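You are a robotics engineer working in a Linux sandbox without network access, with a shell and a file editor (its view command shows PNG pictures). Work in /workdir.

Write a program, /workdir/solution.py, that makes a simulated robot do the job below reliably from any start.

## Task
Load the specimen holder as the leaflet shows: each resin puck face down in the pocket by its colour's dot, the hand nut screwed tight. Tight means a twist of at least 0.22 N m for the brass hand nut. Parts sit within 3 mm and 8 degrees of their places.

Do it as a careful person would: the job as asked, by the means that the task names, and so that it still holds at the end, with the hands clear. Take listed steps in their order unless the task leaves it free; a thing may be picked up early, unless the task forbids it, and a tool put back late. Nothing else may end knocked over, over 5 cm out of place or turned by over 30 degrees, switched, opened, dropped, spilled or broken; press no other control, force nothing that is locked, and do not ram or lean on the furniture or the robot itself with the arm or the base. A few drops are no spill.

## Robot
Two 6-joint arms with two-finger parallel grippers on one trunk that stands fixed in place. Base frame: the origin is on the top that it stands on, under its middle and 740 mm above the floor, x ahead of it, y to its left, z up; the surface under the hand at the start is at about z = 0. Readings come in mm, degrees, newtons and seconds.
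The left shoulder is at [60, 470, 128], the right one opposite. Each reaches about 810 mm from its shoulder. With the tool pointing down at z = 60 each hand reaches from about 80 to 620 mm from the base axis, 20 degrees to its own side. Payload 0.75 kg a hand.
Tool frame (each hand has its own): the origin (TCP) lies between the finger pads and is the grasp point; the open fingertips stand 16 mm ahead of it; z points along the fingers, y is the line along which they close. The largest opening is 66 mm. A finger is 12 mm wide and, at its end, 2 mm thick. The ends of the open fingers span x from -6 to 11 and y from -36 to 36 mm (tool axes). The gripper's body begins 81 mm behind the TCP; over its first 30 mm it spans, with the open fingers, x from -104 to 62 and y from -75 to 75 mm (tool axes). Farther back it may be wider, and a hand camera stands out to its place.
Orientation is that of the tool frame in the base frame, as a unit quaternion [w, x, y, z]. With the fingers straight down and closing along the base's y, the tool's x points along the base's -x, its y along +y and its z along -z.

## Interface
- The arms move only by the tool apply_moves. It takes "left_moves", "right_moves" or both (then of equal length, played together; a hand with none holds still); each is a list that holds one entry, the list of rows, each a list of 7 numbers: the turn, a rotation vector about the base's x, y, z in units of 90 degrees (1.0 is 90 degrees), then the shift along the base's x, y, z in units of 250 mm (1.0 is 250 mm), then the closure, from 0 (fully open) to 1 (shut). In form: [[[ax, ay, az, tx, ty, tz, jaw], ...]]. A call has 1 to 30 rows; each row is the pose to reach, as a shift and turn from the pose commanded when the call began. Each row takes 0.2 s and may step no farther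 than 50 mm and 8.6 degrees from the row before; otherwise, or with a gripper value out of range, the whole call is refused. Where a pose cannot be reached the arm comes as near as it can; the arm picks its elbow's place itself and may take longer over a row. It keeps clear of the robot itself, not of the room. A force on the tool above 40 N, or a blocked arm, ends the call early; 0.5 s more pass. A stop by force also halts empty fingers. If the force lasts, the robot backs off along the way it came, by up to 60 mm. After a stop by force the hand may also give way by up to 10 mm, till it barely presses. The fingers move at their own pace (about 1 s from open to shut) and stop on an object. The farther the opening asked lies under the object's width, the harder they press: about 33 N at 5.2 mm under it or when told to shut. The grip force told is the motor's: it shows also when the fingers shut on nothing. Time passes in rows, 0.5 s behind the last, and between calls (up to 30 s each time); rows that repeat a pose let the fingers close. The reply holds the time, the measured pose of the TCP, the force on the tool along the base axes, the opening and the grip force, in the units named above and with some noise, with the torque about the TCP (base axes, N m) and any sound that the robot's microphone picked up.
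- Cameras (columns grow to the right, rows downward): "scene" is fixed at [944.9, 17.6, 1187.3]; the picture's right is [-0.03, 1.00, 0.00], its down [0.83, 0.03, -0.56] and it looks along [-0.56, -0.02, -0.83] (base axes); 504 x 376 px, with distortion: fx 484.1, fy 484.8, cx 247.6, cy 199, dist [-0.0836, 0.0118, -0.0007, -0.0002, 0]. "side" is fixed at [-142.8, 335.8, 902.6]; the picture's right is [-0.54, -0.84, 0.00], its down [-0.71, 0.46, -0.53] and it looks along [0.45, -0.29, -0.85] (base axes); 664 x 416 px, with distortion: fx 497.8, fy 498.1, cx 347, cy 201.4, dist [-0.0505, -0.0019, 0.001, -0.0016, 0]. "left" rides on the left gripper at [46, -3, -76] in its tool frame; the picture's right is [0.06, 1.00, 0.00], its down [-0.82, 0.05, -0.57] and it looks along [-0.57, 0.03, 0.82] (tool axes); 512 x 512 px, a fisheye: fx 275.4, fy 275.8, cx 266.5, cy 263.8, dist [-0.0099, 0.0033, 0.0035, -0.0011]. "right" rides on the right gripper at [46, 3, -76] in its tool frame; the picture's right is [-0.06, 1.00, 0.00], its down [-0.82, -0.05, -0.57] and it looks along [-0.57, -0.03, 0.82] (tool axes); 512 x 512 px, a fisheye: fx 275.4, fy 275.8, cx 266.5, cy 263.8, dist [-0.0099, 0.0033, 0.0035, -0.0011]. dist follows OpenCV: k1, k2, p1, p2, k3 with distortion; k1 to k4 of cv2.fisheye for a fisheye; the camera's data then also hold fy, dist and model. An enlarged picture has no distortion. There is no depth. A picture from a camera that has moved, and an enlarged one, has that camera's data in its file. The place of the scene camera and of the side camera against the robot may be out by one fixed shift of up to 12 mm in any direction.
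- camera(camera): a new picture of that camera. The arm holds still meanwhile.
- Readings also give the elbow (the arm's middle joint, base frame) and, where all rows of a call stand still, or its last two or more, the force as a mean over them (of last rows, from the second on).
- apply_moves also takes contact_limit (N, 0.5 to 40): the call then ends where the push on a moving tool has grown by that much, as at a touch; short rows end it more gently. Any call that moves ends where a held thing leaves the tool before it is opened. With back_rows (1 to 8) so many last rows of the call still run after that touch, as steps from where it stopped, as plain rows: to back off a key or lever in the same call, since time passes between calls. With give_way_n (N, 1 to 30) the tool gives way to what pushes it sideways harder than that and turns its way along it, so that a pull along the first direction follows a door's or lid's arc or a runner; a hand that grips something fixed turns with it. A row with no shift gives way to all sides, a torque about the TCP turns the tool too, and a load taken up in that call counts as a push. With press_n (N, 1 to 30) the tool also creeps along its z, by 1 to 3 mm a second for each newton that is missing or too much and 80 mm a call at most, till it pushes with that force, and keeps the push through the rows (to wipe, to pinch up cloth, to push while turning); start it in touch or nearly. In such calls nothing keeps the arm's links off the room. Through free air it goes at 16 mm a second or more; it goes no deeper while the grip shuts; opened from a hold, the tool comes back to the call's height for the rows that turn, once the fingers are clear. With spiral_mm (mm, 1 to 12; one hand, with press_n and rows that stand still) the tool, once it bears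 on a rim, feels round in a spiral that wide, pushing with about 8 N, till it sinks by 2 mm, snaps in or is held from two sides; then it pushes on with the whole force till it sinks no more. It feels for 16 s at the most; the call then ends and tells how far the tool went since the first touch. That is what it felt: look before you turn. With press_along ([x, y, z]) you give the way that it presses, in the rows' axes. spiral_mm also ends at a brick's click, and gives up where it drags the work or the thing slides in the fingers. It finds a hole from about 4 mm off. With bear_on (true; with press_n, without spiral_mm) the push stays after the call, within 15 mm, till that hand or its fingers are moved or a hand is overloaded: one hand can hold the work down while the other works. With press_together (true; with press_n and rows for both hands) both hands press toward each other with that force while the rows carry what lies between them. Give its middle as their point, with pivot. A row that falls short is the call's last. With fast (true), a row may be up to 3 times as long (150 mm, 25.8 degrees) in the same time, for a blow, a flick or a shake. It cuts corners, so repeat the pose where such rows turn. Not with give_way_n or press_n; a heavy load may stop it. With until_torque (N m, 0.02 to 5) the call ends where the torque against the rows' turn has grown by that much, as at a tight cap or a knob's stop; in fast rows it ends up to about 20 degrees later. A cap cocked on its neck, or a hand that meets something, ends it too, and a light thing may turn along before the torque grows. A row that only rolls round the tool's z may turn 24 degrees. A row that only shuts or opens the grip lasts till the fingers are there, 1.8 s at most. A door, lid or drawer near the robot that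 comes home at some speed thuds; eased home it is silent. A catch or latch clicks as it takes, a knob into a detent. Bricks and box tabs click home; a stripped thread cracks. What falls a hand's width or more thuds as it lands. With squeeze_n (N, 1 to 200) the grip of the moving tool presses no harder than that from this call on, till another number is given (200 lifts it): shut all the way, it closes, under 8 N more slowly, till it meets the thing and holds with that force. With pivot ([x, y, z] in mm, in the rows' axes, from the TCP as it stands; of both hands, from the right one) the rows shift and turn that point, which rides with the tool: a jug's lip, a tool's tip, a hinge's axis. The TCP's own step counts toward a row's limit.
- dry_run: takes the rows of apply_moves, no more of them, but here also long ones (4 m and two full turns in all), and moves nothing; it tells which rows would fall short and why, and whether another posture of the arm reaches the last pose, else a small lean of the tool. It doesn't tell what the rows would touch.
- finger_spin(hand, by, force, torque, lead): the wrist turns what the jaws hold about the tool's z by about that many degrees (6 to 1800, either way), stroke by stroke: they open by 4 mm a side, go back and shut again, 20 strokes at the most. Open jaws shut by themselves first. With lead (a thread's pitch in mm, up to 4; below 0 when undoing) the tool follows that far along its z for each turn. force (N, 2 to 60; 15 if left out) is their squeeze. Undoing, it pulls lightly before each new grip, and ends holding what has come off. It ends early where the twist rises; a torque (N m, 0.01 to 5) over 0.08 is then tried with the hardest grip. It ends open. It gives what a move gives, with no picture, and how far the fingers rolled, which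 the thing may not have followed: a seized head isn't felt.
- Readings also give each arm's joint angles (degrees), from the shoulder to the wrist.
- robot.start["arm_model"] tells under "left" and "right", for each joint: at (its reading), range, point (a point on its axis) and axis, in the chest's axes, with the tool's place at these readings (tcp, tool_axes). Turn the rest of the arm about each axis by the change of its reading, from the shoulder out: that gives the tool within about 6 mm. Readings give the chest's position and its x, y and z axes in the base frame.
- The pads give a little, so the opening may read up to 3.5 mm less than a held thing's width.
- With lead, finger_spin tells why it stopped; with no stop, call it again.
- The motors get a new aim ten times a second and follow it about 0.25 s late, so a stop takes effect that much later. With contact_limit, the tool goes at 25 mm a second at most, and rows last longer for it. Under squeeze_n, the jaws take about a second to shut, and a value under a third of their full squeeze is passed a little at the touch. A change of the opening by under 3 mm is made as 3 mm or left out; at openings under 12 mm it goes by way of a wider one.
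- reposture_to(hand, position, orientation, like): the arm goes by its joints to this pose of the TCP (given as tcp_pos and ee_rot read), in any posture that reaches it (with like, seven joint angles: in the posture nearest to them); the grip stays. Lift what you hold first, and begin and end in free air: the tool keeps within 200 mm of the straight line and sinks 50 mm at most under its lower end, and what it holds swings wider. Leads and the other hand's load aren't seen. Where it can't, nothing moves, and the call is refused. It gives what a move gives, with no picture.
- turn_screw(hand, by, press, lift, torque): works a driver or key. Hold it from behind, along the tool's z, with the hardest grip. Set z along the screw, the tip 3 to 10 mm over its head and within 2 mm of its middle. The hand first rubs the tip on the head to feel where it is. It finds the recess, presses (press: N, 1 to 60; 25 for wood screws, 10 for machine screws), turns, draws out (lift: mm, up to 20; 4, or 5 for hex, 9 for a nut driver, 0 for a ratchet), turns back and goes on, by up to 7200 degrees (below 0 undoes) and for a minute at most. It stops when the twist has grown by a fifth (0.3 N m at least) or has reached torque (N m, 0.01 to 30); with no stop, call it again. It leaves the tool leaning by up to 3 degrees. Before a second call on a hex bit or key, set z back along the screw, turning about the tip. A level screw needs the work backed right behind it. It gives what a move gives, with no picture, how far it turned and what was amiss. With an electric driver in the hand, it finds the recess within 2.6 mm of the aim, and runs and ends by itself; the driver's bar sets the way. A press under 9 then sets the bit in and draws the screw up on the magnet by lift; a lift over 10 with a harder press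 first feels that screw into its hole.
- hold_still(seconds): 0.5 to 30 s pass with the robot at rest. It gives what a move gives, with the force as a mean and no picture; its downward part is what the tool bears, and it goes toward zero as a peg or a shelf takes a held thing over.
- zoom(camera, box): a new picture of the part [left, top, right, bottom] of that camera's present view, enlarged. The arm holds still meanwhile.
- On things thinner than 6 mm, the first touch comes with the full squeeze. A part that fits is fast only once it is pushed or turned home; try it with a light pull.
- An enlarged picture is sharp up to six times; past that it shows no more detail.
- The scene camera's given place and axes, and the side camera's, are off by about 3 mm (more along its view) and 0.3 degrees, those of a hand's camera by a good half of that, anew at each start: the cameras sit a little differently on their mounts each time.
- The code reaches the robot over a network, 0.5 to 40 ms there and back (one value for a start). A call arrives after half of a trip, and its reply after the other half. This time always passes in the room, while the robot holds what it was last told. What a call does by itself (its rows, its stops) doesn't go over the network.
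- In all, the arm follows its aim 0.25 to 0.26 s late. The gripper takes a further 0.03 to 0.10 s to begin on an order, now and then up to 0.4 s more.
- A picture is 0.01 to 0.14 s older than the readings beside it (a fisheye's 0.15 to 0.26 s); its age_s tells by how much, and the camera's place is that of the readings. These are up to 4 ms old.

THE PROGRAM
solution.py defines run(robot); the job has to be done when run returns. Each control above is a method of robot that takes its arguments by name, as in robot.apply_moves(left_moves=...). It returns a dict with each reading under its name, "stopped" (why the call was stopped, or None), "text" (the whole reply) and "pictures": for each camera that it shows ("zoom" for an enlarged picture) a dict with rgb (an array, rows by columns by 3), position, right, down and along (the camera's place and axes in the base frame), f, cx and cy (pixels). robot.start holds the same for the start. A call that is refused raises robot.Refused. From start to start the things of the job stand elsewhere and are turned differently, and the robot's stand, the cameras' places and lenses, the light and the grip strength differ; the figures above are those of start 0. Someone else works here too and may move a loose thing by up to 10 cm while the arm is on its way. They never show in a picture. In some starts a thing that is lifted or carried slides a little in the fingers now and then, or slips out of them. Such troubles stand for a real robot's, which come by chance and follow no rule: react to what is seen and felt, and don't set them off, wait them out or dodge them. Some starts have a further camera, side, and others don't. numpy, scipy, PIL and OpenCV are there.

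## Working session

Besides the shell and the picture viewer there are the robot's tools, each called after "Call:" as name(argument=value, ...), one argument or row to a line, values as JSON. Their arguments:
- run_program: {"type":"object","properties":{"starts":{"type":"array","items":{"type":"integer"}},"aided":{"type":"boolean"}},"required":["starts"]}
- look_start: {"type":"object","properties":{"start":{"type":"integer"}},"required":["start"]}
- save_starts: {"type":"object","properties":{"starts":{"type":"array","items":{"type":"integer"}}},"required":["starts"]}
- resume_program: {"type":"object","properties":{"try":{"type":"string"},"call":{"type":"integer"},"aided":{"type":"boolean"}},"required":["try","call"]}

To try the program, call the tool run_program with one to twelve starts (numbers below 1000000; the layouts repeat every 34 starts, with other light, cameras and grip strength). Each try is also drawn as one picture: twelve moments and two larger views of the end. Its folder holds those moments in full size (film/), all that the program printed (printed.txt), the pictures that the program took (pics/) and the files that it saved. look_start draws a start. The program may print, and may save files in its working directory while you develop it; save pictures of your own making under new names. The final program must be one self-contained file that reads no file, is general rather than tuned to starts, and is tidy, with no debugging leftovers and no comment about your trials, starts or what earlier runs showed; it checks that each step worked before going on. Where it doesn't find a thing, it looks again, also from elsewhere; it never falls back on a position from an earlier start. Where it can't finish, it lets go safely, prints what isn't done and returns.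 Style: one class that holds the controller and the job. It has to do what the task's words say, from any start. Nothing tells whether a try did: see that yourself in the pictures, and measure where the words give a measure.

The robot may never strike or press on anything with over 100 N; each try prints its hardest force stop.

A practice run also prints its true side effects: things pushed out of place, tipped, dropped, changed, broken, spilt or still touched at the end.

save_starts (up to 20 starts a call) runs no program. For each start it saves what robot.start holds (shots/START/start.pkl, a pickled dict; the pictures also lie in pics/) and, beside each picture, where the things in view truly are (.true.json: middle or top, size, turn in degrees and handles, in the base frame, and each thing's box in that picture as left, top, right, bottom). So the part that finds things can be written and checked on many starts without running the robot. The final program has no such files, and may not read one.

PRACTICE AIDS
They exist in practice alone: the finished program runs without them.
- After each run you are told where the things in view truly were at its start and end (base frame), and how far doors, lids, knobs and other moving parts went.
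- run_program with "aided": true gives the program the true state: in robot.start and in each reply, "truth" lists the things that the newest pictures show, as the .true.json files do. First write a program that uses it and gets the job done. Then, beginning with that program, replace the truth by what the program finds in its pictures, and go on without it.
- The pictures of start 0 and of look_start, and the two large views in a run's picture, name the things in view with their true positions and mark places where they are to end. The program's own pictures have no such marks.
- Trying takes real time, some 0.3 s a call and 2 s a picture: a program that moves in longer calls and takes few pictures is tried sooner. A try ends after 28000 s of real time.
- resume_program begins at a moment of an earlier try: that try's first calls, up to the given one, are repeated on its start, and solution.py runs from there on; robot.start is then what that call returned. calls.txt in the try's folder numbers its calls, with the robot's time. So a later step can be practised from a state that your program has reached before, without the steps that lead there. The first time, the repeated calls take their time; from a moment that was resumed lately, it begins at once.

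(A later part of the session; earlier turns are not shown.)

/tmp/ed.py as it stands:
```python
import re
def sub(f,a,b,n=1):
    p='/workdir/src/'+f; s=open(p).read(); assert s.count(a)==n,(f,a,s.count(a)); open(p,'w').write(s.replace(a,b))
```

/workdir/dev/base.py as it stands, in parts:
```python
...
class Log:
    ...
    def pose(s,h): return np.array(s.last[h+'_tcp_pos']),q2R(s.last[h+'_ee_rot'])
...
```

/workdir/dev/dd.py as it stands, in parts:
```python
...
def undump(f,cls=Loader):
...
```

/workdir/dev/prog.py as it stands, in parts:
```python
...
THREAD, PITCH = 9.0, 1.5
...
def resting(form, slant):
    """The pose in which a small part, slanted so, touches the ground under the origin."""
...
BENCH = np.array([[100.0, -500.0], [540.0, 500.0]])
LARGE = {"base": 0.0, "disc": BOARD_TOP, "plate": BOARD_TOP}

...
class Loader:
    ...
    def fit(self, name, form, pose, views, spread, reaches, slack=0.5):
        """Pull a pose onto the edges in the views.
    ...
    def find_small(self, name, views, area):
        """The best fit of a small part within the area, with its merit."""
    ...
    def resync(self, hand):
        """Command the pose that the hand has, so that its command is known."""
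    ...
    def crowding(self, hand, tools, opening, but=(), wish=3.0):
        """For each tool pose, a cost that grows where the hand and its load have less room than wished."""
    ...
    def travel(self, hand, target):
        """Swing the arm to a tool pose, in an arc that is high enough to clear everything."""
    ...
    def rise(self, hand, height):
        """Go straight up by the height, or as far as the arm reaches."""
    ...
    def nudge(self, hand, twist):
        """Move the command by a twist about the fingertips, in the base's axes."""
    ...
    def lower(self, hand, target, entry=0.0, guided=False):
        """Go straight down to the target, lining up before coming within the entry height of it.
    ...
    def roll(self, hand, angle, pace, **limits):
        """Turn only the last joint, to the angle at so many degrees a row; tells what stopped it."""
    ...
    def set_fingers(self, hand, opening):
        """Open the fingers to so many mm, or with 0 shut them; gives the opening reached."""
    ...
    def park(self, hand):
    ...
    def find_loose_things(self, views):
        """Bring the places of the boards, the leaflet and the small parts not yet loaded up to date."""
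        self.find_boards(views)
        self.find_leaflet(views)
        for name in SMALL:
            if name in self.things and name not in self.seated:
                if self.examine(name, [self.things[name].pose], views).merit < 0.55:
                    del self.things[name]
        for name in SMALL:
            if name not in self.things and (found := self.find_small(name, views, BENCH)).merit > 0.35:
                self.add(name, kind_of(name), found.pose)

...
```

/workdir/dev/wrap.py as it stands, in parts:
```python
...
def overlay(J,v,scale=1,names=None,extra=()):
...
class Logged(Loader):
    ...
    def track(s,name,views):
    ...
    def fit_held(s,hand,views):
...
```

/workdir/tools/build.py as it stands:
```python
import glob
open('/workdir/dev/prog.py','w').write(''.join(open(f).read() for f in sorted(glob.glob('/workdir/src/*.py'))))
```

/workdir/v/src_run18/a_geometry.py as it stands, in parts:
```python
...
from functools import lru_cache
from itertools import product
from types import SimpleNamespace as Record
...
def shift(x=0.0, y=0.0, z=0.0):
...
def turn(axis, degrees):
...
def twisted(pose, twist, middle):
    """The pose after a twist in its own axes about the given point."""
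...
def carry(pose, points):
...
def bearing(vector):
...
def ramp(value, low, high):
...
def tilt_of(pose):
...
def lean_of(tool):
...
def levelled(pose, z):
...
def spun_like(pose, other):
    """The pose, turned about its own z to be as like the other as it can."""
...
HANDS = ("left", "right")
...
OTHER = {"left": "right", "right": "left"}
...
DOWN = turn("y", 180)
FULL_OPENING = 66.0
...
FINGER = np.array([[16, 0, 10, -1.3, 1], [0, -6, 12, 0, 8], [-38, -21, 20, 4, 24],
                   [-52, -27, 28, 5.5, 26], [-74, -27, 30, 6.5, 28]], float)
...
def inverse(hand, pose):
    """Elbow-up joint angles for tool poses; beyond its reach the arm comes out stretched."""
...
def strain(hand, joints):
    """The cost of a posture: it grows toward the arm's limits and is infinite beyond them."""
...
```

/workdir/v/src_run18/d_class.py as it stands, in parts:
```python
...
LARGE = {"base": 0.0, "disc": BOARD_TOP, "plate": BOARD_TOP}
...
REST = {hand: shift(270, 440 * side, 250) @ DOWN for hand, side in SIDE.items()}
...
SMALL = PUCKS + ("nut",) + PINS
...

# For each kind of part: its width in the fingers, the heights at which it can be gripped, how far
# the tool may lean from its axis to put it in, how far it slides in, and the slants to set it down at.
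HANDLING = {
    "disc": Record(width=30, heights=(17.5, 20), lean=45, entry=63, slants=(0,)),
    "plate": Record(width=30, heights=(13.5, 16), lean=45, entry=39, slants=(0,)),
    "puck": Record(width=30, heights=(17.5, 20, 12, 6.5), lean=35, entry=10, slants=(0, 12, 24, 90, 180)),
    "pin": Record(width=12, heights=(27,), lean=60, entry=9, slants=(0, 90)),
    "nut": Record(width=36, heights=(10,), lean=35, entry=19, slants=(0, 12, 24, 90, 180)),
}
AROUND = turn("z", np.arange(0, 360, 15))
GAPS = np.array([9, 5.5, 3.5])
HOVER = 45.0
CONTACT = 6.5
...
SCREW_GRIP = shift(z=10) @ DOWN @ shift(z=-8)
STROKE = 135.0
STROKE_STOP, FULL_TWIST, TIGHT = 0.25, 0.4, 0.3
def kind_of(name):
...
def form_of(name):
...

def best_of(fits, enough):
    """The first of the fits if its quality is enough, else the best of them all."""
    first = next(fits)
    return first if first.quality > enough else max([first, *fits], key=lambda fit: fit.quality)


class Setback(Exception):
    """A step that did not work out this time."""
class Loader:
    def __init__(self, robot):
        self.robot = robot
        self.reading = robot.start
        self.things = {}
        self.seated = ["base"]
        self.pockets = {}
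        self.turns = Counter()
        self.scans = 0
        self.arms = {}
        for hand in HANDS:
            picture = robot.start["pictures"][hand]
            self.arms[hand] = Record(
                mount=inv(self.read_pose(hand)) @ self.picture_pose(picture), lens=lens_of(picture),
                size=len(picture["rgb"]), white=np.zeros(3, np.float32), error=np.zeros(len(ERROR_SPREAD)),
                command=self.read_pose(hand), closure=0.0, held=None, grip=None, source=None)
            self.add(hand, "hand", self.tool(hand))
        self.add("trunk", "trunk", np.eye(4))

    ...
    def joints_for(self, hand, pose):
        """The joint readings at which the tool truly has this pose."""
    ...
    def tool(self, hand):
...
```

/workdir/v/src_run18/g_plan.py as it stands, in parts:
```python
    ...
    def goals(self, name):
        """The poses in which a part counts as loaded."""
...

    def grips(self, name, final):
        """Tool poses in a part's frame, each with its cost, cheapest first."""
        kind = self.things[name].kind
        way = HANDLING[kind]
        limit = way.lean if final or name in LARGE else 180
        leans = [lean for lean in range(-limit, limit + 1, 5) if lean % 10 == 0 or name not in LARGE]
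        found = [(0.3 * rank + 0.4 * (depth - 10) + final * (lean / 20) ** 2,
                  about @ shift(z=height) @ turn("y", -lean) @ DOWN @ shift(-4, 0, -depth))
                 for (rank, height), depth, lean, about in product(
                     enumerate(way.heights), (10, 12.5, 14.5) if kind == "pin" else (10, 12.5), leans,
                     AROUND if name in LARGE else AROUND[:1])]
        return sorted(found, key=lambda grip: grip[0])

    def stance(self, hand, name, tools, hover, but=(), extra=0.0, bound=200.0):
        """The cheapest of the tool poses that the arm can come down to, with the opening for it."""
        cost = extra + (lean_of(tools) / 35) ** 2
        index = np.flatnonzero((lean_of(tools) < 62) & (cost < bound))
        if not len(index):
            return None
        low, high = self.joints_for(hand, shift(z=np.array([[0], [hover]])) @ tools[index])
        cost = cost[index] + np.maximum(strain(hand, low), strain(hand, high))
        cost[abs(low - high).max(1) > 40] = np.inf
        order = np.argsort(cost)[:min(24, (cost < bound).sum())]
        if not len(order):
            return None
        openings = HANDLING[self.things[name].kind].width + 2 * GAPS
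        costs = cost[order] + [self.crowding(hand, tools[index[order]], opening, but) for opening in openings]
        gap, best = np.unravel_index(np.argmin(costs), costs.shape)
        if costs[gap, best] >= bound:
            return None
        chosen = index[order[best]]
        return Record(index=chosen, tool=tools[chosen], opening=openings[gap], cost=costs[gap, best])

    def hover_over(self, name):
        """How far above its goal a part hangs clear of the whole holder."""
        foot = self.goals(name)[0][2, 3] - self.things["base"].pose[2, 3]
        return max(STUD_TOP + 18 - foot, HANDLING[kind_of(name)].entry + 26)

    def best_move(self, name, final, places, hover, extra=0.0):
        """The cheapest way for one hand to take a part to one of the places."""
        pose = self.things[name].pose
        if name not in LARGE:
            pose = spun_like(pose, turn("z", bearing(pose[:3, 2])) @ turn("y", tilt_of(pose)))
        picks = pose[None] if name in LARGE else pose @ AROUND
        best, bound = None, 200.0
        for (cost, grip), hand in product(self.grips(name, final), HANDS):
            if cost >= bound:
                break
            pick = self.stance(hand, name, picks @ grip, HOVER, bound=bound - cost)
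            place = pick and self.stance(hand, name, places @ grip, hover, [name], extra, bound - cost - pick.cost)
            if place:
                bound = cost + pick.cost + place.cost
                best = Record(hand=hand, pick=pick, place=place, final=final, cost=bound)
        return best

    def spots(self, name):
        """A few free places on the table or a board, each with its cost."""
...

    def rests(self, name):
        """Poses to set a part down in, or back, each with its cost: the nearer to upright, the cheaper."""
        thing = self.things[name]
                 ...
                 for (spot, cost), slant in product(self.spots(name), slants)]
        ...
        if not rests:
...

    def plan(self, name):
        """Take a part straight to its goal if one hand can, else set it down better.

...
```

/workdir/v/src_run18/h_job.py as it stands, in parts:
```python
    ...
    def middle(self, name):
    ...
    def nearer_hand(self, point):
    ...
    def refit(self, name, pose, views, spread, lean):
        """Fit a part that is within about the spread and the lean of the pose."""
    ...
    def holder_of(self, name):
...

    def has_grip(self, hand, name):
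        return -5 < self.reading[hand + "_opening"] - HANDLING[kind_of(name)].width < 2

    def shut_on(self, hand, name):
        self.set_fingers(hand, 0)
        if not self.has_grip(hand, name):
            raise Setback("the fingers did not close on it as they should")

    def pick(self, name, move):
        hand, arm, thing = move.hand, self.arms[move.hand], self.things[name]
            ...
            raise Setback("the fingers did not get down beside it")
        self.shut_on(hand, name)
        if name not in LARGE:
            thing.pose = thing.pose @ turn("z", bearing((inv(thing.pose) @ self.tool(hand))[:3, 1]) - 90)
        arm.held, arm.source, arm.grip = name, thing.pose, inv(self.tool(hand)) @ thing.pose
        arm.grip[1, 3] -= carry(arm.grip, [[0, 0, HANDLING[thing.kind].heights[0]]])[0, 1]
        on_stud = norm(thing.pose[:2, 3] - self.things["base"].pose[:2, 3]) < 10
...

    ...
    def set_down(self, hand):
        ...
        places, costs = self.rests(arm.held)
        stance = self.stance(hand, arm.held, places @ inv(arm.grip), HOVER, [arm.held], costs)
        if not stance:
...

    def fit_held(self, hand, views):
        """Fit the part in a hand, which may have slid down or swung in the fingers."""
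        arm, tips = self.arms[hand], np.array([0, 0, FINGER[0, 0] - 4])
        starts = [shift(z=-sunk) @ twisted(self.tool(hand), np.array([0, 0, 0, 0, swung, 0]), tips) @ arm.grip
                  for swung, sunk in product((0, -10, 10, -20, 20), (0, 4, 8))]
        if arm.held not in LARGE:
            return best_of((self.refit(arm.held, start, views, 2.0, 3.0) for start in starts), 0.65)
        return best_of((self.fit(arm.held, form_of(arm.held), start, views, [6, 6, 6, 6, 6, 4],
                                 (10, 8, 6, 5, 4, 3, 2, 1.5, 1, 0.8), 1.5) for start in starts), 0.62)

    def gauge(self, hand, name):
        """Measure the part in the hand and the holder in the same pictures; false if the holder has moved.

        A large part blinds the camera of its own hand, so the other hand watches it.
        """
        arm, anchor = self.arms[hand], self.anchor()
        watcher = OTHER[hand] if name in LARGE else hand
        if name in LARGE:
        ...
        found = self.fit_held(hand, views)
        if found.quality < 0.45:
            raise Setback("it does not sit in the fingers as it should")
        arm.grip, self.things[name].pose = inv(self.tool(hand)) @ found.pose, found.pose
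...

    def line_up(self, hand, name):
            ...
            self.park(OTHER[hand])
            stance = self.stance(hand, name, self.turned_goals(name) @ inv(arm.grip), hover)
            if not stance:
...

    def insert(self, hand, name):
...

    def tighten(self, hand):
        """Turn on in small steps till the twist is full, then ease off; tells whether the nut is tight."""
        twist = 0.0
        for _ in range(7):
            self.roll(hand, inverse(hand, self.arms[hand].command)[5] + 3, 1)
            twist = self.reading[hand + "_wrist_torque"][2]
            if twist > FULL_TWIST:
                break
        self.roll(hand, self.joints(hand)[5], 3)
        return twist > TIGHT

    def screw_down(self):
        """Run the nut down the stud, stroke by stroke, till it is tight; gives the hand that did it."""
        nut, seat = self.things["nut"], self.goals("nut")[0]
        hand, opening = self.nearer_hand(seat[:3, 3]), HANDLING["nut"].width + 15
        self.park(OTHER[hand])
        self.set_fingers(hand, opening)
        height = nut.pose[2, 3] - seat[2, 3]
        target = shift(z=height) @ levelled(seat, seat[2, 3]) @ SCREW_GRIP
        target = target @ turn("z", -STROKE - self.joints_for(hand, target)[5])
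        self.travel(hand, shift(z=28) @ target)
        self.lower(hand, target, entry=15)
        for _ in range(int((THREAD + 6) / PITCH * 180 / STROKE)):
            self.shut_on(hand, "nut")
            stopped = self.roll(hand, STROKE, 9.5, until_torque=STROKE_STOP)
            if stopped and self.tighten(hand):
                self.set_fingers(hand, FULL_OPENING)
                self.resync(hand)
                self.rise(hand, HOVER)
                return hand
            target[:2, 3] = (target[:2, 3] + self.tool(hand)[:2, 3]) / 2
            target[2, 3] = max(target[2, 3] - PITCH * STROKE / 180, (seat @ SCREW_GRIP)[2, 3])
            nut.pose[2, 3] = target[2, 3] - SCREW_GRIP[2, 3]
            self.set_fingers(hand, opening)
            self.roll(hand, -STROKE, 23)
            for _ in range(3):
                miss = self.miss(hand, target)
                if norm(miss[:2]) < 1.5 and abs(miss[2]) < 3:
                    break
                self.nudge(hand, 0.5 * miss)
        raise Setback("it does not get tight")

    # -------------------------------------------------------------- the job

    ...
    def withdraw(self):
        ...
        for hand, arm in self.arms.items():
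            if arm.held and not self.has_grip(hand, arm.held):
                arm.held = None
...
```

```bash
cd /workdir; grep -A32 "^\[630 " runs/018_start64/dbg.txt | cut -c1-170; grep -A20 "^\[548\]\|^\[591\]" runs/018_start64/lower.txt | head -50; ls runs/018_start64/ov | grep green | head -30; grep -n "in place" runs/018_*/dbg.txt | awk '{v=$NF; if (v>1.8 || v<-1.8) print}' | grep -v nut | cut -c10-100
```

```text
[630 t972 cpu147] lower () {} n13 end 0.5 [ 0.1 -1.4 -0.5 -0.   0.3 -0.1]
[631 t972 cpu148] held green puck q0.82 [ 7.2 -4.  -2.7] [ 0.1 20.1 -0.7] T20.4 
[631 t972 cpu148] track disc True q0.60 sh0.09 [ 1.   0.4  0.  -0.  -0.  -0.1]
[645 t983 cpu148] lower (10,) {'guided': True} n15 end 0.9 [-0.2  1.4 -0.9  0.5  0.3  0. ]
[649 t989 cpu149] track disc True q0.72 sh0.34 [-0.1 -0.2  1.7 -0.1  0.   0.6]
[649 t989 cpu149] refit green puck q0.76 sh1.00 [-0.3 -0.8 -0.2] [-0.6  0.2  0. ] T0.7
[649 t989 cpu149] in place green puck -0.2
[649 t989 cpu149] == work_on white puck
[655 t1008 cpu149] find white puck n2 m0.86 q0.86 [ 0.2  1.  -0.1] T0 face 1.1
[655 t1008 cpu150] plan right final cost 1.1 (0.1 0.6) lean 5(+5) 5(+5) open 48.0 41.0
[657 t1015 cpu150] refit white puck q0.75 sh1.00 [-0.5 -0.2  0.6] [ 0. -0.  0.] T0.4
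[669 t1025 cpu150] lower () {'entry': 15} n11 end 0.3 [-0.  -0.2 -0.3  0.1  0.2  0.1]
[670 t1027 cpu150] shut 28.3 32.4
[673 t1033 cpu150] held white puck q0.91 [-0.5 -0.3  0. ] [ 0.2  0.2 -0. ] T0.8 
[673 t1033 cpu151] track disc True q0.70 sh0.37 [-1.2 -0.4 -2.4  0.   0.  -1.8]
[679 t1040 cpu151] lower () {} n6 end 0.8 [-0.5 -0.2 -0.8  0.4 -0.1 -0.2]
[680 t1040 cpu151] held white puck q0.77 [-0.1  0.1 -0. ] [ 0.1 -0.2 -0. ] T0.3 
[680 t1040 cpu151] track disc True q0.73 sh0.23 [ 0.3 -0.   0.3  0.  -0.   0.9]
[690 t1047 cpu151] lower (10,) {'guided': True} n11 end 0.7 [-0.3 -0.  -0.7 -0.3  0.   0.1]
[694 t1052 cpu151] track disc True q0.75 sh0.36 [-0.   0.3  0.2 -0.   0.  -0.2]
[694 t1052 cpu151] refit white puck q0.80 sh0.83 [ 0.4 -0.1  0. ] [ 0.4  0.4 -0. ] T0.6
[694 t1052 cpu151] in place white puck 0.0
[694 t1052 cpu151] == work_on third pin
[701 t1069 cpu152] find third pin n3 m0.77 q0.78 [-0.2 -0.4  0.6] T90 
[701 t1069 cpu153] plan left final cost 13.0 (2.4 2.5) lean 40(-40) 50(+50) open 30.0 30.0
[704 t1082 cpu153] refit third pin q0.89 sh1.00 [-1.8 -0.3 -0.7] [-0.  0. -0.] T89.8
[716 t1092 cpu153] lower () {'entry': 15} n11 end 0.8 [ 0.4  0.4 -0.8 -0.   0.3 -0.2]
[717 t1094 cpu153] shut 10.6 33.0
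[721 t1104 cpu153] held third pin q0.87 [ 0.6  0.4 -2.5] [0.1 0.4 0. ] T0.8 
[721 t1104 cpu153] track disc True q0.73 sh0.30 [ 0.1 -0.2 -0.  -0.  -0.   0.2]
[727 t1110 cpu153] lower () {} n6 end 0.8 [ 1.2 -1.  -0.8 -0.8 -0.6  0.3]
[728 t1110 cpu153] held third pin q0.85 [0.2 0.2 0.1] [ 0.  -0.2 -0. ] T0.9 
[728 t1110 cpu154] track disc True q0.58 sh0.31 [ 0.4  0.4 -0.1 -0.  -0.   0.4]
[548] left (10,) {'guided': True}
[[  1.3  -0.5 -21.8  -0.5  -0.1  -0.2   0.   -3.3   8.6   0.4]
 [  0.9  -0.6 -18.   -0.7  -0.1  -0.1  -3.   -4.2   7.5   0. ]
 [  0.8  -0.1 -17.   -0.6  -0.2  -0.1  -1.   -2.2   5.5   0.6]
 [  0.4   4.5 -19.    0.5   0.3   0.3  -3.    0.2  -1.    2.4]
 [  0.4   2.6 -16.5   0.2   0.1   0.2  -1.    1.4  -1.3   0.9]
 [  0.2   0.7 -14.5  -0.    0.1   0.1  -1.    1.   -2.5   1.8]
 [ -0.4   0.8 -14.1   0.    0.2  -0.1  -3.   -0.2  -0.9   2.1]
 [ -0.3   0.4 -11.5   0.2   0.2  -0.2  -3.    0.2  -0.7   2.3]
 [ -0.6   0.5  -9.1   0.2   0.2  -0.2  -3.    0.7  -0.7   2.4]
 [ -0.8   0.9  -9.5   0.5   0.4  -0.1  -3.   -0.8   0.4   5.5]
 [ -1.1   1.1  -9.3   0.6   0.7  -0.1  -1.   -0.4  -1.2   9.2]
 [ -1.1   1.1  -9.4   0.7   0.8  -0.   -1.5  -0.2  -1.8   9.8]
 [ -0.6   0.8  -9.2   0.6   0.6   0.2   6.    1.5  -4.7   4.4]]
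[562] left () {}
[[  0.1   0.3  -9.5   0.2   0.1   0.3   0.    0.8  -1.3  -4.3]
 [ -0.7  -0.  -10.2   0.3   0.2   0.1  -3.    1.6  -2.2  -2.4]
 [ -1.5   1.2 -11.5   0.7   0.5  -0.1  -3.    0.7  -2.1  -1.5]
 [ -2.    2.2 -12.4   1.1   0.6  -0.2  -3.    4.   -7.3  -0.1]
 [ -1.4   1.5 -10.6   0.9   0.6  -0.   -3.    3.2  -6.2  -1.2]
 [ -0.4  -0.1  -7.8   0.7   0.5  -0.1  -3.    1.5  -3.   -1.3]
--
[591] left (10,) {'guided': True}
[[  1.   -0.5 -19.3  -0.7  -1.4   0.2   0.    0.8  -1.7   1.5]
 [  0.7  -0.2 -16.8  -0.6  -1.2   0.4  -3.    0.5  -1.7   2. ]
 [  0.3   0.1 -12.9  -0.4  -1.    0.3  -3.   -0.5  -1.4   2.9]
 [  0.1   1.2 -12.9  -0.1  -0.6   0.1  -3.   -0.7  -0.2   3.9]
 [ -0.1   1.4 -12.8  -0.1  -0.3   0.2  -1.   -2.    0.6   8.9]
 [ -0.2   1.8 -12.9   0.1  -0.2   0.3  -1.5  -0.2  -0.3   8.7]
 [ -0.2   1.8 -13.    0.2  -0.2   0.3   6.    0.9  -2.3   5.4]]
[608] left () {}
[[  0.4   1.3  -9.9  -0.2  -0.4   0.2   0.   -1.   -0.9  -4.7]
 [  0.4   1.7 -10.4  -0.   -0.4   0.3  -3.    2.   -3.6  -2.6]
 [ -0.3   2.6 -11.5   0.4  -0.2   0.2  -3.    3.4  -7.3  -1.4]
 [  0.1   1.7  -8.2   0.4  -0.2   0.2  -3.    4.   -7.9  -0.8]
 [  0.4   0.8  -7.1   0.4  -0.2   0.2  -1.    3.4  -9.6  -1.1]
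 [  0.2   1.1  -6.7   0.6  -0.2   0.2  -3.    2.9  -7.9  -0.5]
 [  0.    1.   -6.1   0.7  -0.    0.2  -1.    2.   -8.3  -1.5]
 [  0.1   1.   -5.9   0.8  -0.1   0.3  -1.    3.   -8.1  -0.7]
 [  0.    0.7  -5.9   0.7  -0.    0.2  -1.    3.3  -5.5  -1.6]
 [ -0.6  -0.1  -6.3   0.7   0.2  -0.1  -3.    2.3  -4.2  -0.5]
 [ -0.9  -0.6  -5.6   0.7   0.1  -0.2  -3.    1.7  -4.5   1.1]
 [ -0.6  -0.8  -5.1   0.4   0.3   0.1  -1.    0.8  -1.6   0.6]
0418_greenpuck_exam.jpg
0420_greenpuck_exam.jpg
0480_greenpuck_exam.jpg
0482_greenpuck_exam.jpg
0503_greenpuck_held.jpg
0578_greenpuck_held.jpg
0585_greenpuck_held.jpg
start38/dbg.txt:79:[265 t397 cpu67] in place red puck 2.2
start38/dbg.txt:254:[813 t1256 cpu150] in place plate inf
start50/dbg.txt:42:[133 t221 cpu61] in place red puck 2.5
start50/dbg.txt:266:[875 t1377 cpu186] in place plate inf
start53/dbg.txt:125:[432 t687 cpu115] in place green puck 3.1
start53/dbg.txt:141:[494 t804 cpu127] in place yellow puck inf
start53/dbg.txt:160:[563 t939 cpu146] in place yellow puck inf
start54/dbg.txt:97:[345 t566 cpu87] in place blue puck inf
start55/dbg.txt:42:[134 t220 cpu60] in place black puck 2.6
start55/dbg.txt:68:[246 t403 cpu78] in place red puck 3.1
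start57/dbg.txt:113:[362 t540 cpu77] in place green puck 3.5
start58/dbg.txt:57:[199 t348 cpu75] in place black puck inf
start58/dbg.txt:100:[329 t499 cpu83] in place red puck 3.0
start59/dbg.txt:57:[171 t270 cpu63] in place red puck 2.2
start59/dbg.txt:80:[264 t437 cpu81] in place green puck 3.8
start62/dbg.txt:42:[132 t226 cpu56] in place green puck 2.9
start62/dbg.txt:95:[344 t562 cpu102] in place blue puck 1.9
start64/dbg.txt:77:[275 t502 cpu110] in place red puck 2.0
```

```bash
cd /workdir; for k in "38 813" "50 875" "53 432" "59 264" "54 345" "58 199"; do set -- $k; echo == $k; grep -B5 -A5 "^\[$2 .*in place" runs/018_start$1/dbg.txt | cut -c1-150; done; cat > dev/t21.py <<'EOF'
from dd import *
from wrap import overlay
ims=[]
for n in (503,510,536,578,585,631):
    J,a=undump('/workdir/runs/018_start64/st/%04d_held.pkl'%n); h,views=a; name=J.arms[h].held
    f=J.fit_held(h,views); J.things[name].pose=f.pose; J.track('disc',views)
    ims.append(overlay(J,views[0],names=[name,'disc']))
cv2.imwrite('/tmp/m.png',np.vstack([np.hstack(ims[:3]),np.hstack(ims[3:])]))
EOF
cd dev; python3 t21.py
```

```text
== 38 813
[790 t1230 cpu149] held plate q0.90 [ 0.   1.2 -0.3] [-0.1 -0.1 -0.1] T0.6 [-0.5 -0.  -0.2  0.5 -0.   0.2]
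[790 t1230 cpu149] track disc True q0.81 sh0.74 [-0.9 -0.1  0.2 -0.   0.1  0.1]
[807 t1243 cpu149] lower (39,) {'guided': True} n18 end 0.9 [ 0.3 -0.3 -0.9 -0.   0.2  0.3]
[813 t1256 cpu150] track disc True q0.72 sh0.10 [ 3.1  0.7  0.  -0.   0.   0. ]
[813 t1256 cpu150] refit plate q0.78 sh0.81 [-1.3  2.5  0.5] [-0.1 -0.1 -0.3] T0.1
[813 t1256 cpu150] in place plate inf
[813 t1256 cpu150] == work_on plate
[817 t1265 cpu150] track plate True q0.82 sh1.65 [-1.1 -0.7  0.3  0.3  0.3  0.1]
[817 t1265 cpu151] track disc True q0.70 sh0.39 [-1.8 -1.2  0.3  0.  -0.   0.2]
[817 t1265 cpu151] refit plate q0.81 sh1.70 [-0.4  0.4  1. ] [ 0.2  0.1 -0.4] T0.2
[817 t1265 cpu151] in place plate 1.0
== 50 875
[850 t1348 cpu185] held plate q0.83 [-1.  -5.5  1. ] [-0.  -0.4 -0.3] T0.5 [-0.1  0.4 -0.4  0.2 -0.1  0.4]
[850 t1348 cpu185] track disc True q0.67 sh0.67 [ 0.2  4.3  2.3  0.  -0.  -0.1]
[869 t1363 cpu185] lower (39,) {'guided': True} n20 end 0.7 [-0.2  0.4 -0.7 -0.3 -0.1  0.1]
[875 t1377 cpu186] track disc False q0.19 sh0.06 [ 0.   1.8 -0.  -0.1  0.  -0. ]
[875 t1377 cpu186] refit plate q0.83 sh0.76 [ 1.1  4.3 -2. ] [ 0.1  0.  -0.2] T0.2
[875 t1377 cpu186] in place plate inf
[875 t1377 cpu186] == work_on plate
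[879 t1385 cpu186] track plate True q0.82 sh1.53 [ 4.   2.  -2.1 -0.1  0.3 -0.2]
[879 t1385 cpu187] track disc True q0.64 sh0.40 [-0.3 -4.1 -0.  -0.   0.   0.2]
[879 t1385 cpu187] refit plate q0.82 sh1.62 [ 0.2  0.2 -1.5] [ 0.2  0.1 -0.5] T0.2
[879 t1385 cpu187] in place plate -1.5
== 53 432
[420 t676 cpu114] held green puck q0.76 [0.  0.3 0.3] [-0.1 -0.1 -0. ] T0.3 
[420 t676 cpu114] track disc True q0.77 sh0.30 [ 0.3 -0.1 -0.1 -0.  -0.   0. ]
[428 t682 cpu114] lower (10,) {'guided': True} n9 end 0.9 [ 0.1  0.  -0.9 -0.1 -0.1 -0.1]
[432 t687 cpu115] track disc True q0.70 sh0.38 [-0.2  0.  -0.2 -0.   0.   0.2]
[432 t687 cpu115] refit green puck q0.76 sh0.88 [-0.5 -0.2  3.1] [-2.8 -0.3  0. ] T2.8
[432 t687 cpu115] in place green puck 3.1
[432 t687 cpu115] == work_on yellow puck
[436 t694 cpu115] find yellow puck n2 m0.94 q0.94 [ 0.2 -0.3  0.1] T0 face 1.1
[436 t694 cpu116] plan left final cost 0.9 (0.1 0.5) lean 5(+5) 5(+5) open 48.0 37.0
[438 t699 cpu116] refit yellow puck q0.87 sh1.00 [0.2 0.5 0.3] [ 0.1 -0.2 -0. ] T0.1
[450 t709 cpu116] lower () {'entry': 15} n11 end 0.3 [-0.2 -0.2 -0.3 -0.1 -0.1  0. ]
== 59 264
[246 t422 cpu81] held green puck q0.78 [-0.   0.1 -0.6] [0.  0.1 0. ] T0.5 
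[246 t422 cpu81] track disc True q0.73 sh0.29 [-0.8 -1.3 -1.3 -0.   0.1  0.3]
[260 t432 cpu81] lower (10,) {'guided': True} n15 end 1.0 [-0.7  1.3 -1.   0.6  0.3  0.2]
[264 t437 cpu81] track disc True q0.78 sh0.44 [ 0.4  1.4  0.8  0.1  0.  -0.9]
[264 t437 cpu81] refit green puck q0.85 sh1.00 [-0.6 -0.3  3.8] [-1.2  0.5  0. ] T1.3
[264 t437 cpu81] in place green puck 3.8
[264 t437 cpu81] == work_on yellow puck
[268 t446 cpu82] find yellow puck n2 m0.94 q0.94 [0.1 1.7 0.6] T0 face 1.2
[268 t446 cpu84] plan left final cost 4.2 (0.7 1.7) lean 25(+25) 25(+25) open 48.0 48.0
[270 t451 cpu84] refit yellow puck q0.95 sh1.00 [ 1.1 -0.6  0.3] [-0.2 -0.   0. ] T0.2
[283 t462 cpu84] lower () {'entry': 15} n12 end 0.1 [-0.6 -0.6 -0.1  0.2  0.2 -0.1]
== 54 345
[341 t548 cpu78] track disc True q0.81 sh7.07 [ 0.1  0.2 -0.   0.  -0.  -0. ]
[341 t548 cpu78] track plate True q0.83 sh6.77 [-0.1 -0.1  0.1 -0.1 -0.   0. ]
[341 t548 cpu86] find blue puck n14 m0.87 q0.87 [273.  -52.4  33.5] T1 face 4.8
[341 t548 cpu86] == work_on blue puck
[345 t566 cpu87] find blue puck n2 m0.91 q0.91 [-0.2  0.2  0.7] T0 face 1.1
[345 t566 cpu87] in place blue puck inf
[345 t566 cpu88] plan right final cost 1.3 (0.3 0.4) lean 10(+10) 10(+10) open 48.0 37.0
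[348 t575 cpu88] refit blue puck q0.84 sh1.00 [0.5 0.5 0.2] [ 0.  -0.1 -0. ] T0.2
[360 t585 cpu88] lower () {'entry': 15} n11 end 0.5 [ 0.5 -0.3 -0.5 -0.  -0.1  0.3]
[361 t587 cpu88] shut 28.4 32.9
[364 t591 cpu88] held blue puck q0.94 [-0.1  0.4 -0.5] [ 0.1 -0.  -0. ] T0.2 
== 58 199
[192 t321 cpu66] track plate True q0.84 sh7.88 [-0.2  0.  -0.   0.1  0.   0. ]
[192 t321 cpu73] find black puck n16 m0.79 q0.79 [261.5 -47.   29.5] T56 face 2.3
[192 t321 cpu74] find third pin n16 m0.81 q0.81 [488.2 280.3   5.1] T90 
[192 t321 cpu74] == work_on black puck
[199 t348 cpu75] find black puck n3 m0.92 q0.92 [ 0.4 -0.2  0.9] T57 face 0.8
[199 t348 cpu75] in place black puck inf
[199 t348 cpu78] plan right final cost 6.7 (1.3 2.1) lean 22(-22) 35(+35) open 41.0 37.0
[201 t358 cpu78] refit black puck q0.87 sh1.00 [-0.2  0.2 -0.2] [ 0. -0.  0.] T57.2
[212 t367 cpu78] lower () {'entry': 15} n10 end 0.3 [ 0.2 -0.4 -0.3  0.2 -0.1 -0.2]
[213 t369 cpu78] shut 28.4 33.0
[216 t376 cpu78] held black puck q0.89 [-0.3 -0.3 -0. ] [-0.6 -0.1  0. ] T0.7 
```

View /tmp/m.png

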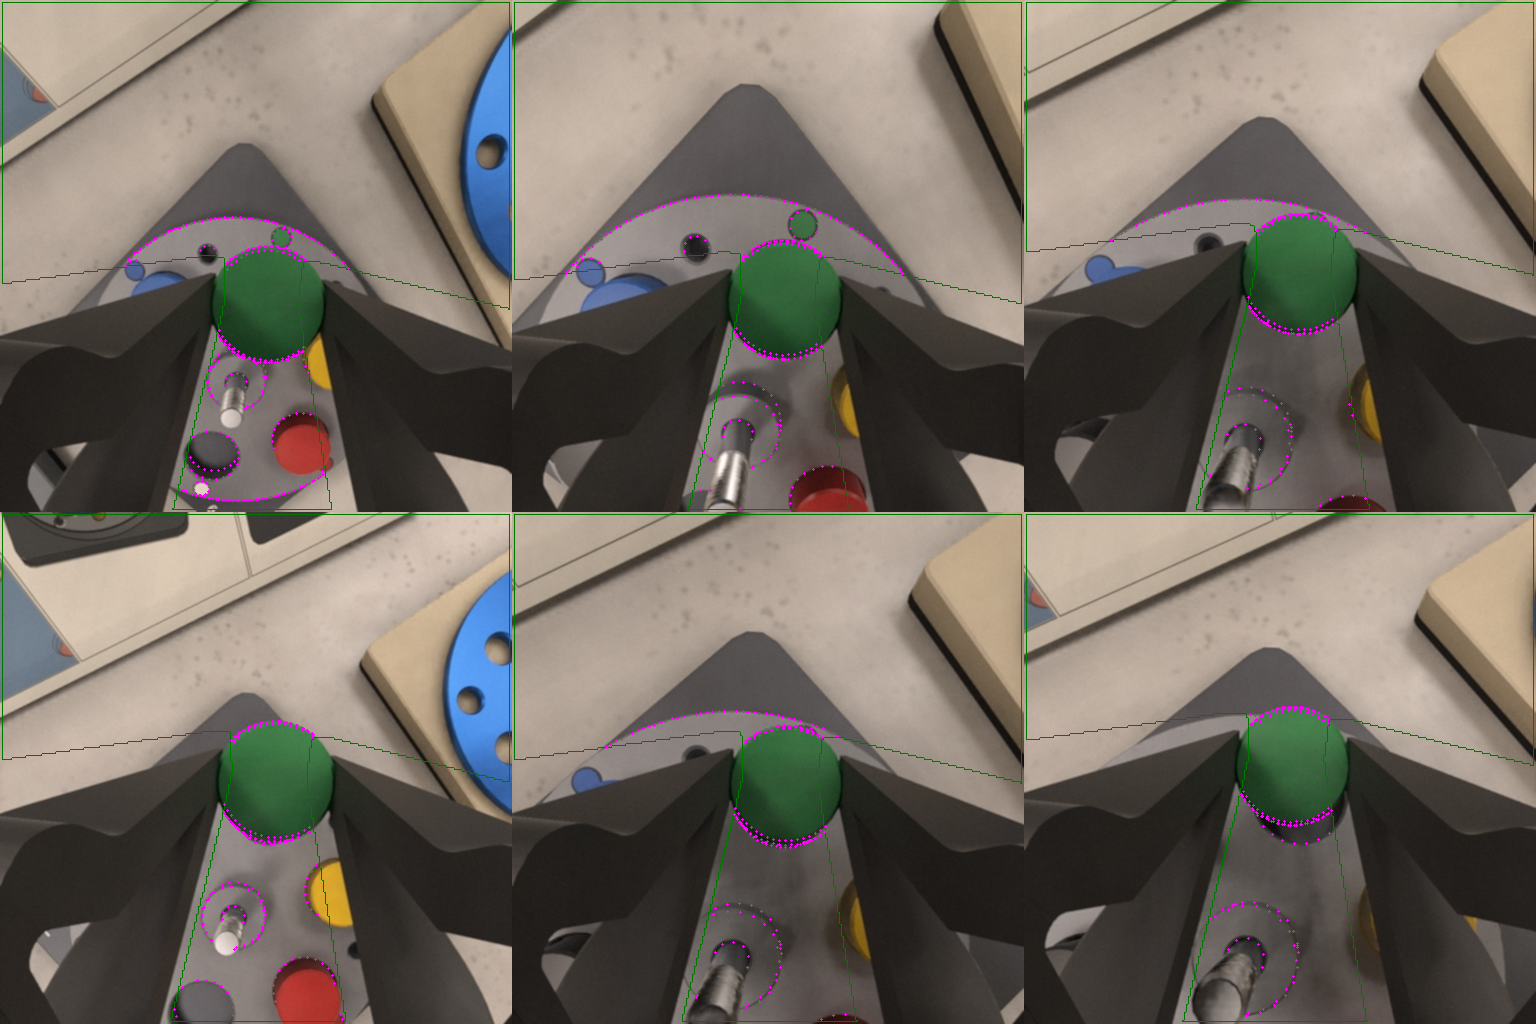

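```bash
cd /workdir; cat > /tmp/e3.py <<'EOF'
import sys; sys.path.insert(0,'/tmp')
from ed import sub
def between(f,a,b,new):
    p='/workdir/src/'+f; s=open(p).read(); i=s.index(a); j=s.index(b,i) if b else len(s); open(p,'w').write(s[:i]+new+s[j:])
between('d_class.py','# For each kind of part','AROUND =','''# For each kind of part: its width in the fingers, the heights at which it can be gripped, how far
# ahead of the TCP that height may lie, how far the tool may lean from its axis to put it in, how far
# it slides in, and the slants to set it down at.
SLANTS = (0, 12, -12, 24, -24, 90, -90, 180)
HANDLING = {
    "disc": Record(width=30, heights=(17.5, 20), depths=(10, 12.5), lean=45, entry=63, slants=(0,)),
    "plate": Record(width=30, heights=(13.5, 16), depths=(10, 12.5), lean=45, entry=39, slants=(0,)),
    "puck": Record(width=30, heights=(17.5, 20, 12, 6.5), depths=(10, 12.5), lean=35, entry=10, slants=SLANTS),
    "pin": Record(width=12, heights=(27,), depths=(10, 12.5, 14.5), lean=60, entry=9, slants=(0, 90, -90)),
    "nut": Record(width=36, heights=(10,), depths=(10, 12.5), lean=35, entry=19, slants=SLANTS),
}
''')
sub('d_class.py','''closure=0.0, held=None, grip=None, source=None)''','''closure=0.0, width=0.0, held=None, grip=None, source=None)''')
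sub('d_class.py','''def best_of(''','''def reaching(seat, depth):
    """The tool pose that comes down a seat's z and has the seat so far ahead of the TCP, between the pads."""
    return seat @ DOWN @ shift(-4, 0, -depth)


def best_of(''')
between('g_plan.py','    def grips(','    def hover_over(','''    def grips(self, name, final):
        """Tool poses in a part's frame, each with its cost and the width between the fingers, cheapest first.

        The fingers close across the part's axis. To get a small part out of a tight place they may
        also close on its ends. A tool that leans back shows the camera too little of a part's tilt.
        """
        way, length = HANDLING[kind_of(name)], form_of(name).cloud[:, 2].max()
        limit = way.lean if final or name in LARGE else 180
        leans = [lean for lean in range(-limit, limit + 1, 5) if lean % 10 == 0 or name in SMALL]
        seats = [(0.3 * rank + final * ((lean / 20) ** 2 + 4 * (name in SMALL) * ramp(lean, -3, -15)), way.width,
                  about @ shift(z=height) @ turn("y", -lean))
                 for (rank, height), lean, about in product(enumerate(way.heights), leans,
                                                            AROUND if name in LARGE else AROUND[:1])]
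        if name in SMALL and not final:
            seats += [(5, length, shift(z=length / 2) @ turn("x", side) @ turn("y", 90)) for side in (90, -90)]
        grips = [Record(cost=cost + 0.4 * (depth - 10), width=width, pose=reaching(seat, depth))
                 for (cost, width, seat), depth in product(seats, way.depths)]
        return sorted(grips, key=lambda grip: grip.cost)

    def stance(self, hand, width, tools, hover, but=(), extra=0.0, bound=200.0):
        """The cheapest of the tool poses that the arm can come down to, with the opening for it."""
        cost = extra + (lean_of(tools) / 35) ** 2
        index = np.flatnonzero((lean_of(tools) < 62) & (cost < bound))
        if not len(index):
            return None
        low, high = self.joints_for(hand, shift(z=np.array([[0], [hover]])) @ tools[index])
        cost = cost[index] + np.maximum(strain(hand, low), strain(hand, high))
        cost[abs(low - high).max(1) > 40] = np.inf
        order = np.argsort(cost)[:min(24, (cost < bound).sum())]
        if not len(order):
            return None
        openings = width + 2 * GAPS
        costs = cost[order] + [self.crowding(hand, tools[index[order]], opening, but) for opening in openings]
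        gap, best = np.unravel_index(np.argmin(costs), costs.shape)
        if costs[gap, best] >= bound:
            return None
        chosen = index[order[best]]
        return Record(index=chosen, tool=tools[chosen], opening=openings[gap], cost=costs[gap, best])

''')
between('g_plan.py','        for (cost, grip), hand in product','        return best','''        for grip, hand in product(self.grips(name, final), HANDS):
            if grip.cost >= bound:
                break
            pick = self.stance(hand, grip.width, picks @ grip.pose, HOVER, bound=bound - grip.cost)
            place = pick and self.stance(hand, grip.width, places @ grip.pose, hover, [name], extra,
                                         bound - grip.cost - pick.cost)
            if place:
                bound = grip.cost + pick.cost + place.cost
                best = Record(hand=hand, grip=grip, pick=pick, place=place, final=final, cost=bound)
''')
between('g_plan.py','    def rests(','    def plan(','''    def onward(self, name, pose):
        """The cost of what is left to do with a part that rests so; one that lies has to be taken from its top."""
        way, slant = HANDLING[kind_of(name)], tilt_of(pose)
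        if abs(slant - 90) > 45:
            return slant * (0.1 if slant < 45 else 0.8)
        seats = turn("z", np.array([0, 0, 180, 180])) @ shift(z=way.heights[0]) @ turn("y", np.array([55, -55] * 2))
        tools = pose @ reaching(seats, way.depths[-1])
        stances = [self.stance(hand, way.width, tools, HOVER, [name, *HANDS]) for hand in HANDS]
        return 60 + min([50] + [stance.cost for stance in stances if stance])

    def rests(self, name):
        """Poses to set a part down in, or back, and their costs."""
        lies = np.concatenate([AROUND @ resting(form_of(name), slant) for slant in HANDLING[kind_of(name)].slants])
        rests = [(pose, cost + self.onward(name, pose)) for spot, cost in self.spots(name) for pose in shift(*spot) @ lies]
        if hand := self.holder_of(name):
            rests += [(pose, 160.0 * (name in SMALL)) for pose in self.arms[hand].source @ AROUND]
        if not rests:
            raise Setback("there is no free place to set it down")
        return map(np.array, zip(*rests))

''')
between('h_job.py','    def has_grip(','    def pick(','''    def has_grip(self, hand):
        return -5 < self.reading[hand + "_opening"] - self.arms[hand].width < 2

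    def shut_on(self, hand, width):
        self.arms[hand].width = width
        self.set_fingers(hand, 0)
        if not self.has_grip(hand):
            raise Setback("the fingers did not close on it as they should")

''')
sub('h_job.py','''        self.shut_on(hand, name)
        if name not in LARGE:
            thing.pose = thing.pose @ turn("z", bearing((inv(thing.pose) @ self.tool(hand))[:3, 1]) - 90)
''','''        self.shut_on(hand, move.grip.width)
        if name in SMALL:
            thing.pose = spun_like(thing.pose, self.tool(hand) @ inv(move.grip.pose))
''')
sub('h_job.py','''        arm.grip[1, 3] -= carry(arm.grip, [[0, 0, HANDLING[thing.kind].heights[0]]])[0, 1]''','''        arm.grip[1, 3] -= (arm.grip @ move.grip.pose)[1, 3]''')
sub('h_job.py','self.has_grip(hand, name)','self.has_grip(hand)',2)
sub('h_job.py','self.has_grip(hand, arm.held)','self.has_grip(hand)')
sub('h_job.py','self.stance(hand, arm.held, places','self.stance(hand, arm.width, places')
sub('h_job.py','self.stance(hand, name, self.turned','self.stance(hand, arm.width, self.turned')
between('h_job.py','    def fit_held(','    def gauge(','''    def fit_held(self, hand, views):
        """Fit the part in a hand, which may have slid down or swung in the fingers, though that is less likely."""
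        arm, name, tips = self.arms[hand], self.arms[hand].held, np.array([0, 0, FINGER[0, 0] - 4])

        def fit_from(swung, sunk):
            start = shift(z=-sunk) @ twisted(self.tool(hand), np.array([0, 0, 0, 0, swung, 0]), tips) @ arm.grip
            if name in SMALL:
                found = self.refit(name, start, views, 2.0, 3.0)
            else:
                found = self.fit(name, form_of(name), start, views, [6, 6, 6, 6, 6, 4],
                                 (10, 8, 6, 5, 4, 3, 2, 1.5, 1, 0.8), 1.5)
            found.quality -= 0.007 * abs(swung) + 0.005 * sunk
            return found

        return best_of(starmap(fit_from, product((0, -10, 10, -20, 20), (0, 4, 8))), 0.65)

''')
sub('h_job.py','''        if found.quality < 0.45:
            raise Setback("it does not sit''','''        if found.quality < 0.42:
            raise Setback("it does not sit''')
sub('a_geometry.py','from itertools import product','from itertools import product, starmap')
between('h_job.py','    def tighten(','    # -------------------------------------------------------------- the job','''    def tighten(self, hand):
        """Turn on in small steps till the twist is full or the fingers slip; gives the greatest twist."""
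        arm, peak = self.arms[hand], 0.0
        for _ in range(14):
            self.roll(hand, inverse(hand, arm.command)[5] + 3, 1)
            twist = self.reading[hand + "_wrist_torque"][2]
            peak = max(peak, twist)
            if peak > FULL_TWIST or peak > max(TIGHT, twist + 0.06):
                break
        self.roll(hand, inverse(hand, arm.command)[5] - 1.5, 1)
        return peak

    def screw_down(self):
        """Run the nut down the stud, stroke by stroke, till it is tight; gives the hand that did it.

        Fingers that slip short of the full twist take two more grips.
        """
        nut, seat, width = self.things["nut"], self.goals("nut")[0], HANDLING["nut"].width
        hand, peaks = self.nearer_hand(seat[:3, 3]), [0.0]
        self.park(OTHER[hand])
        self.set_fingers(hand, width + 15)
        target = levelled(seat, nut.pose[2, 3]) @ SCREW_GRIP
        target = target @ turn("z", -STROKE - self.joints_for(hand, target)[5])
        self.travel(hand, shift(z=28) @ target)
        self.lower(hand, target, entry=15)
        for _ in range(int((THREAD + 7) / PITCH * 180 / STROKE)):
            self.shut_on(hand, width)
            if self.roll(hand, STROKE, 9.5, until_torque=STROKE_STOP):
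                peaks.append(self.tighten(hand))
            else:
                target[:2, 3] = (target[:2, 3] + self.tool(hand)[:2, 3]) / 2
            if max(peaks) > FULL_TWIST or sum(peak > TIGHT for peak in peaks) == 3:
                break
            nut.pose[2, 3] = max(nut.pose[2, 3] - PITCH * STROKE / 180, seat[2, 3])
            target[2, 3] = nut.pose[2, 3] + SCREW_GRIP[2, 3]
            self.set_fingers(hand, width + 15)
            self.roll(hand, -STROKE, 23)
            for _ in range(3):
                miss = self.miss(hand, target)
                if norm(miss[:2]) < 1.5 and abs(miss[2]) < 3:
                    break
                self.nudge(hand, 0.5 * miss)
        self.set_fingers(hand, FULL_OPENING)
        self.resync(hand)
        self.rise(hand, HOVER)
        if max(peaks) < TIGHT:
            raise Setback("it does not get tight")
        return hand

''')
EOF
python3 /tmp/e3.py && python3 tools/build.py && cd dev && cat > t20.py <<'EOF'
from dd import *
import sys
def last(run,tag): return sorted(glob.glob('../runs/%s/st/*_%s.pkl'%(run,tag)))[-1]
for f,name in((last('018_start53','exam'),'nut'),(last('018_start58','refit'),'second pin'),(last('018_start59','refit'),'first pin'),(last('018_start64','refit'),'first pin'),('../runs/017_start32/st/0098_refit.pkl','green puck'),('../runs/017_start0/st/0245_refit.pkl','yellow puck')):
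  J,a=undump(f); th=J.things[name]
  for h in HANDS: J.things[h].pose=REST[h]
  for it in range(5):
    t=time.time(); m=J.plan(name); arm=J.arms[m.hand]; tool=m.pick.tool
    print(name,J.middle(name),'T%.0f H%.0f'%(tilt_of(th.pose),bearing(th.pose[:3,2])),m.hand,m.final,'w',m.grip.width,'cost %.1f'%m.cost,'lean %.0f %.0f'%(lean_of(tool),lean_of(m.place.tool)),'%.1fs'%(time.time()-t))
    if m.final: break
    th.pose=spun_like(th.pose,tool@inv(m.grip.pose)); arm.held,arm.source,arm.grip=name,th.pose,inv(tool)@th.pose
    places,costs=J.rests(name); st=J.stance(m.hand,m.grip.width,places@inv(arm.grip),HOVER,[name],costs); print('   set down %.1f T%.0f'%(st.cost,tilt_of(places[st.index])))
    th.pose=places[st.index]; arm.held=None
    if tilt_of(th.pose)<30: th.pose=levelled(th.pose,18*(th.pose[2,3]>17))
  print()
EOF
python3 t20.py
```

```text
nut [ 386.95 -107.7    24.99] T93 H-12 right False w 16.0 cost 67.4 lean 3 0 2.3s
   set down 62.2 T90
nut [ 320.   -180.     36.06] T90 H-30 right False w 36 cost 4.9 lean 40 38 2.2s
   set down 2.9 T12
nut [ 301.8  -178.96   28.  ] T0 H0 right True w 36 cost 0.8 lean 5 5 0.1s

second pin [ 278.92 -202.95   24.13] T90 H-135 right False w 12 cost 64.5 lean 0 0 2.8s
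   set down 62.6 T90
second pin [ 280.   -200.     23.99] T90 H-90 right True w 12 cost 13.2 lean 40 50 0.2s

first pin [ 260.02 -238.44   23.72] T90 H-135 right False w 12 cost 65.0 lean 5 5 2.3s
   set down 63.0 T90
first pin [ 260.   -240.     23.99] T90 H-75 right True w 12 cost 13.2 lean 40 50 0.2s

first pin [ 239.44 -201.36   24.1 ] T90 H-120 right False w 12 cost 64.7 lean 0 0 2.4s
   set down 62.8 T90
first pin [ 240.   -200.     23.99] T90 H-75 right True w 12 cost 13.2 lean 40 50 0.2s

green puck [147.74 325.95  12.09] T180 H-170 left False w 30 cost 75.0 lean 35 55 3.1s
   set down 73.2 T90
green puck [320.   200.    32.97] T90 H-105 left True w 30 cost 13.3 lean 55 35 0.3s

yellow puck [211.1   67.93  12.41] T180 H-170 right False w 30 cost 70.1 lean 35 55 5.3s
   set down 67.2 T90
yellow puck [ 440.   -440.     14.97] T90 H60 right False w 30 cost 4.4 lean 35 55 3.7s
   set down 3.3 T0
yellow puck [ 440. -460.   12.] T0 H0 right True w 30 cost 0.6 lean 0 0 0.1s
```

```bash
cd /workdir; cat > /tmp/e4.py <<'EOF'
import sys; sys.path.insert(0,'/tmp')
from ed import sub
sub('h_job.py','''        for name in SMALL:
            if name not in self.things and (found := self.find_small(name, views, BENCH)).merit > 0.35:
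''','''        for area, name in product((BENCH, SURROUNDINGS), SMALL):
            if name not in self.things and (found := self.find_small(name, views, area)).merit > 0.35:
''')
sub('d_class.py','''LARGE = {''','''SURROUNDINGS = BENCH + [[-90, -120], [60, 120]]
LARGE = {''')
EOF
python3 /tmp/e4.py; python3 tools/build.py; awk 'length>120 {print FILENAME": "FNR": "length}' src/*.py; python3 -m pyflakes dev/prog.py 2>&1 | head; python3 - <<'EOF'
import re,ast
s=open('/workdir/dev/prog.py').read(); t=ast.parse(s)
names=[n.name for n in ast.walk(t) if isinstance(n,(ast.FunctionDef,ast.ClassDef))]+[x.id for n in t.body if isinstance(n,ast.Assign) for g in n.targets for x in ast.walk(g) if isinstance(x,ast.Name)]
print([n for n in names if len(re.findall(r'\b'+n+r'\b',s))<2])
for k in ('kind','pixels','margin','roughness','reach','period','step','final','source','size','cost','index','middle'): print(k,len(re.findall(r'\.'+k+r'\b',s)))
print(len(s.split('\n')))
EOF
grep -n "self.pixels\|\.pixels\|\.kind" src/*.py
```

```text
src/b_shapes.py: 89: 122
src/e_gind.py: 82: 124
src/e_gind.py: 101: 121
src/g_plan.py: 117: 123
src/h_job.py: 83: 122
src/h_job.py: 119: 121
python3.13: No module named pyflakes
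['__init__']
kind 0
pixels 0
margin 1
roughness 1
reach 2
period 3
step 2
final 1
source 2
size 1
cost 9
index 4
middle 20
1791
```

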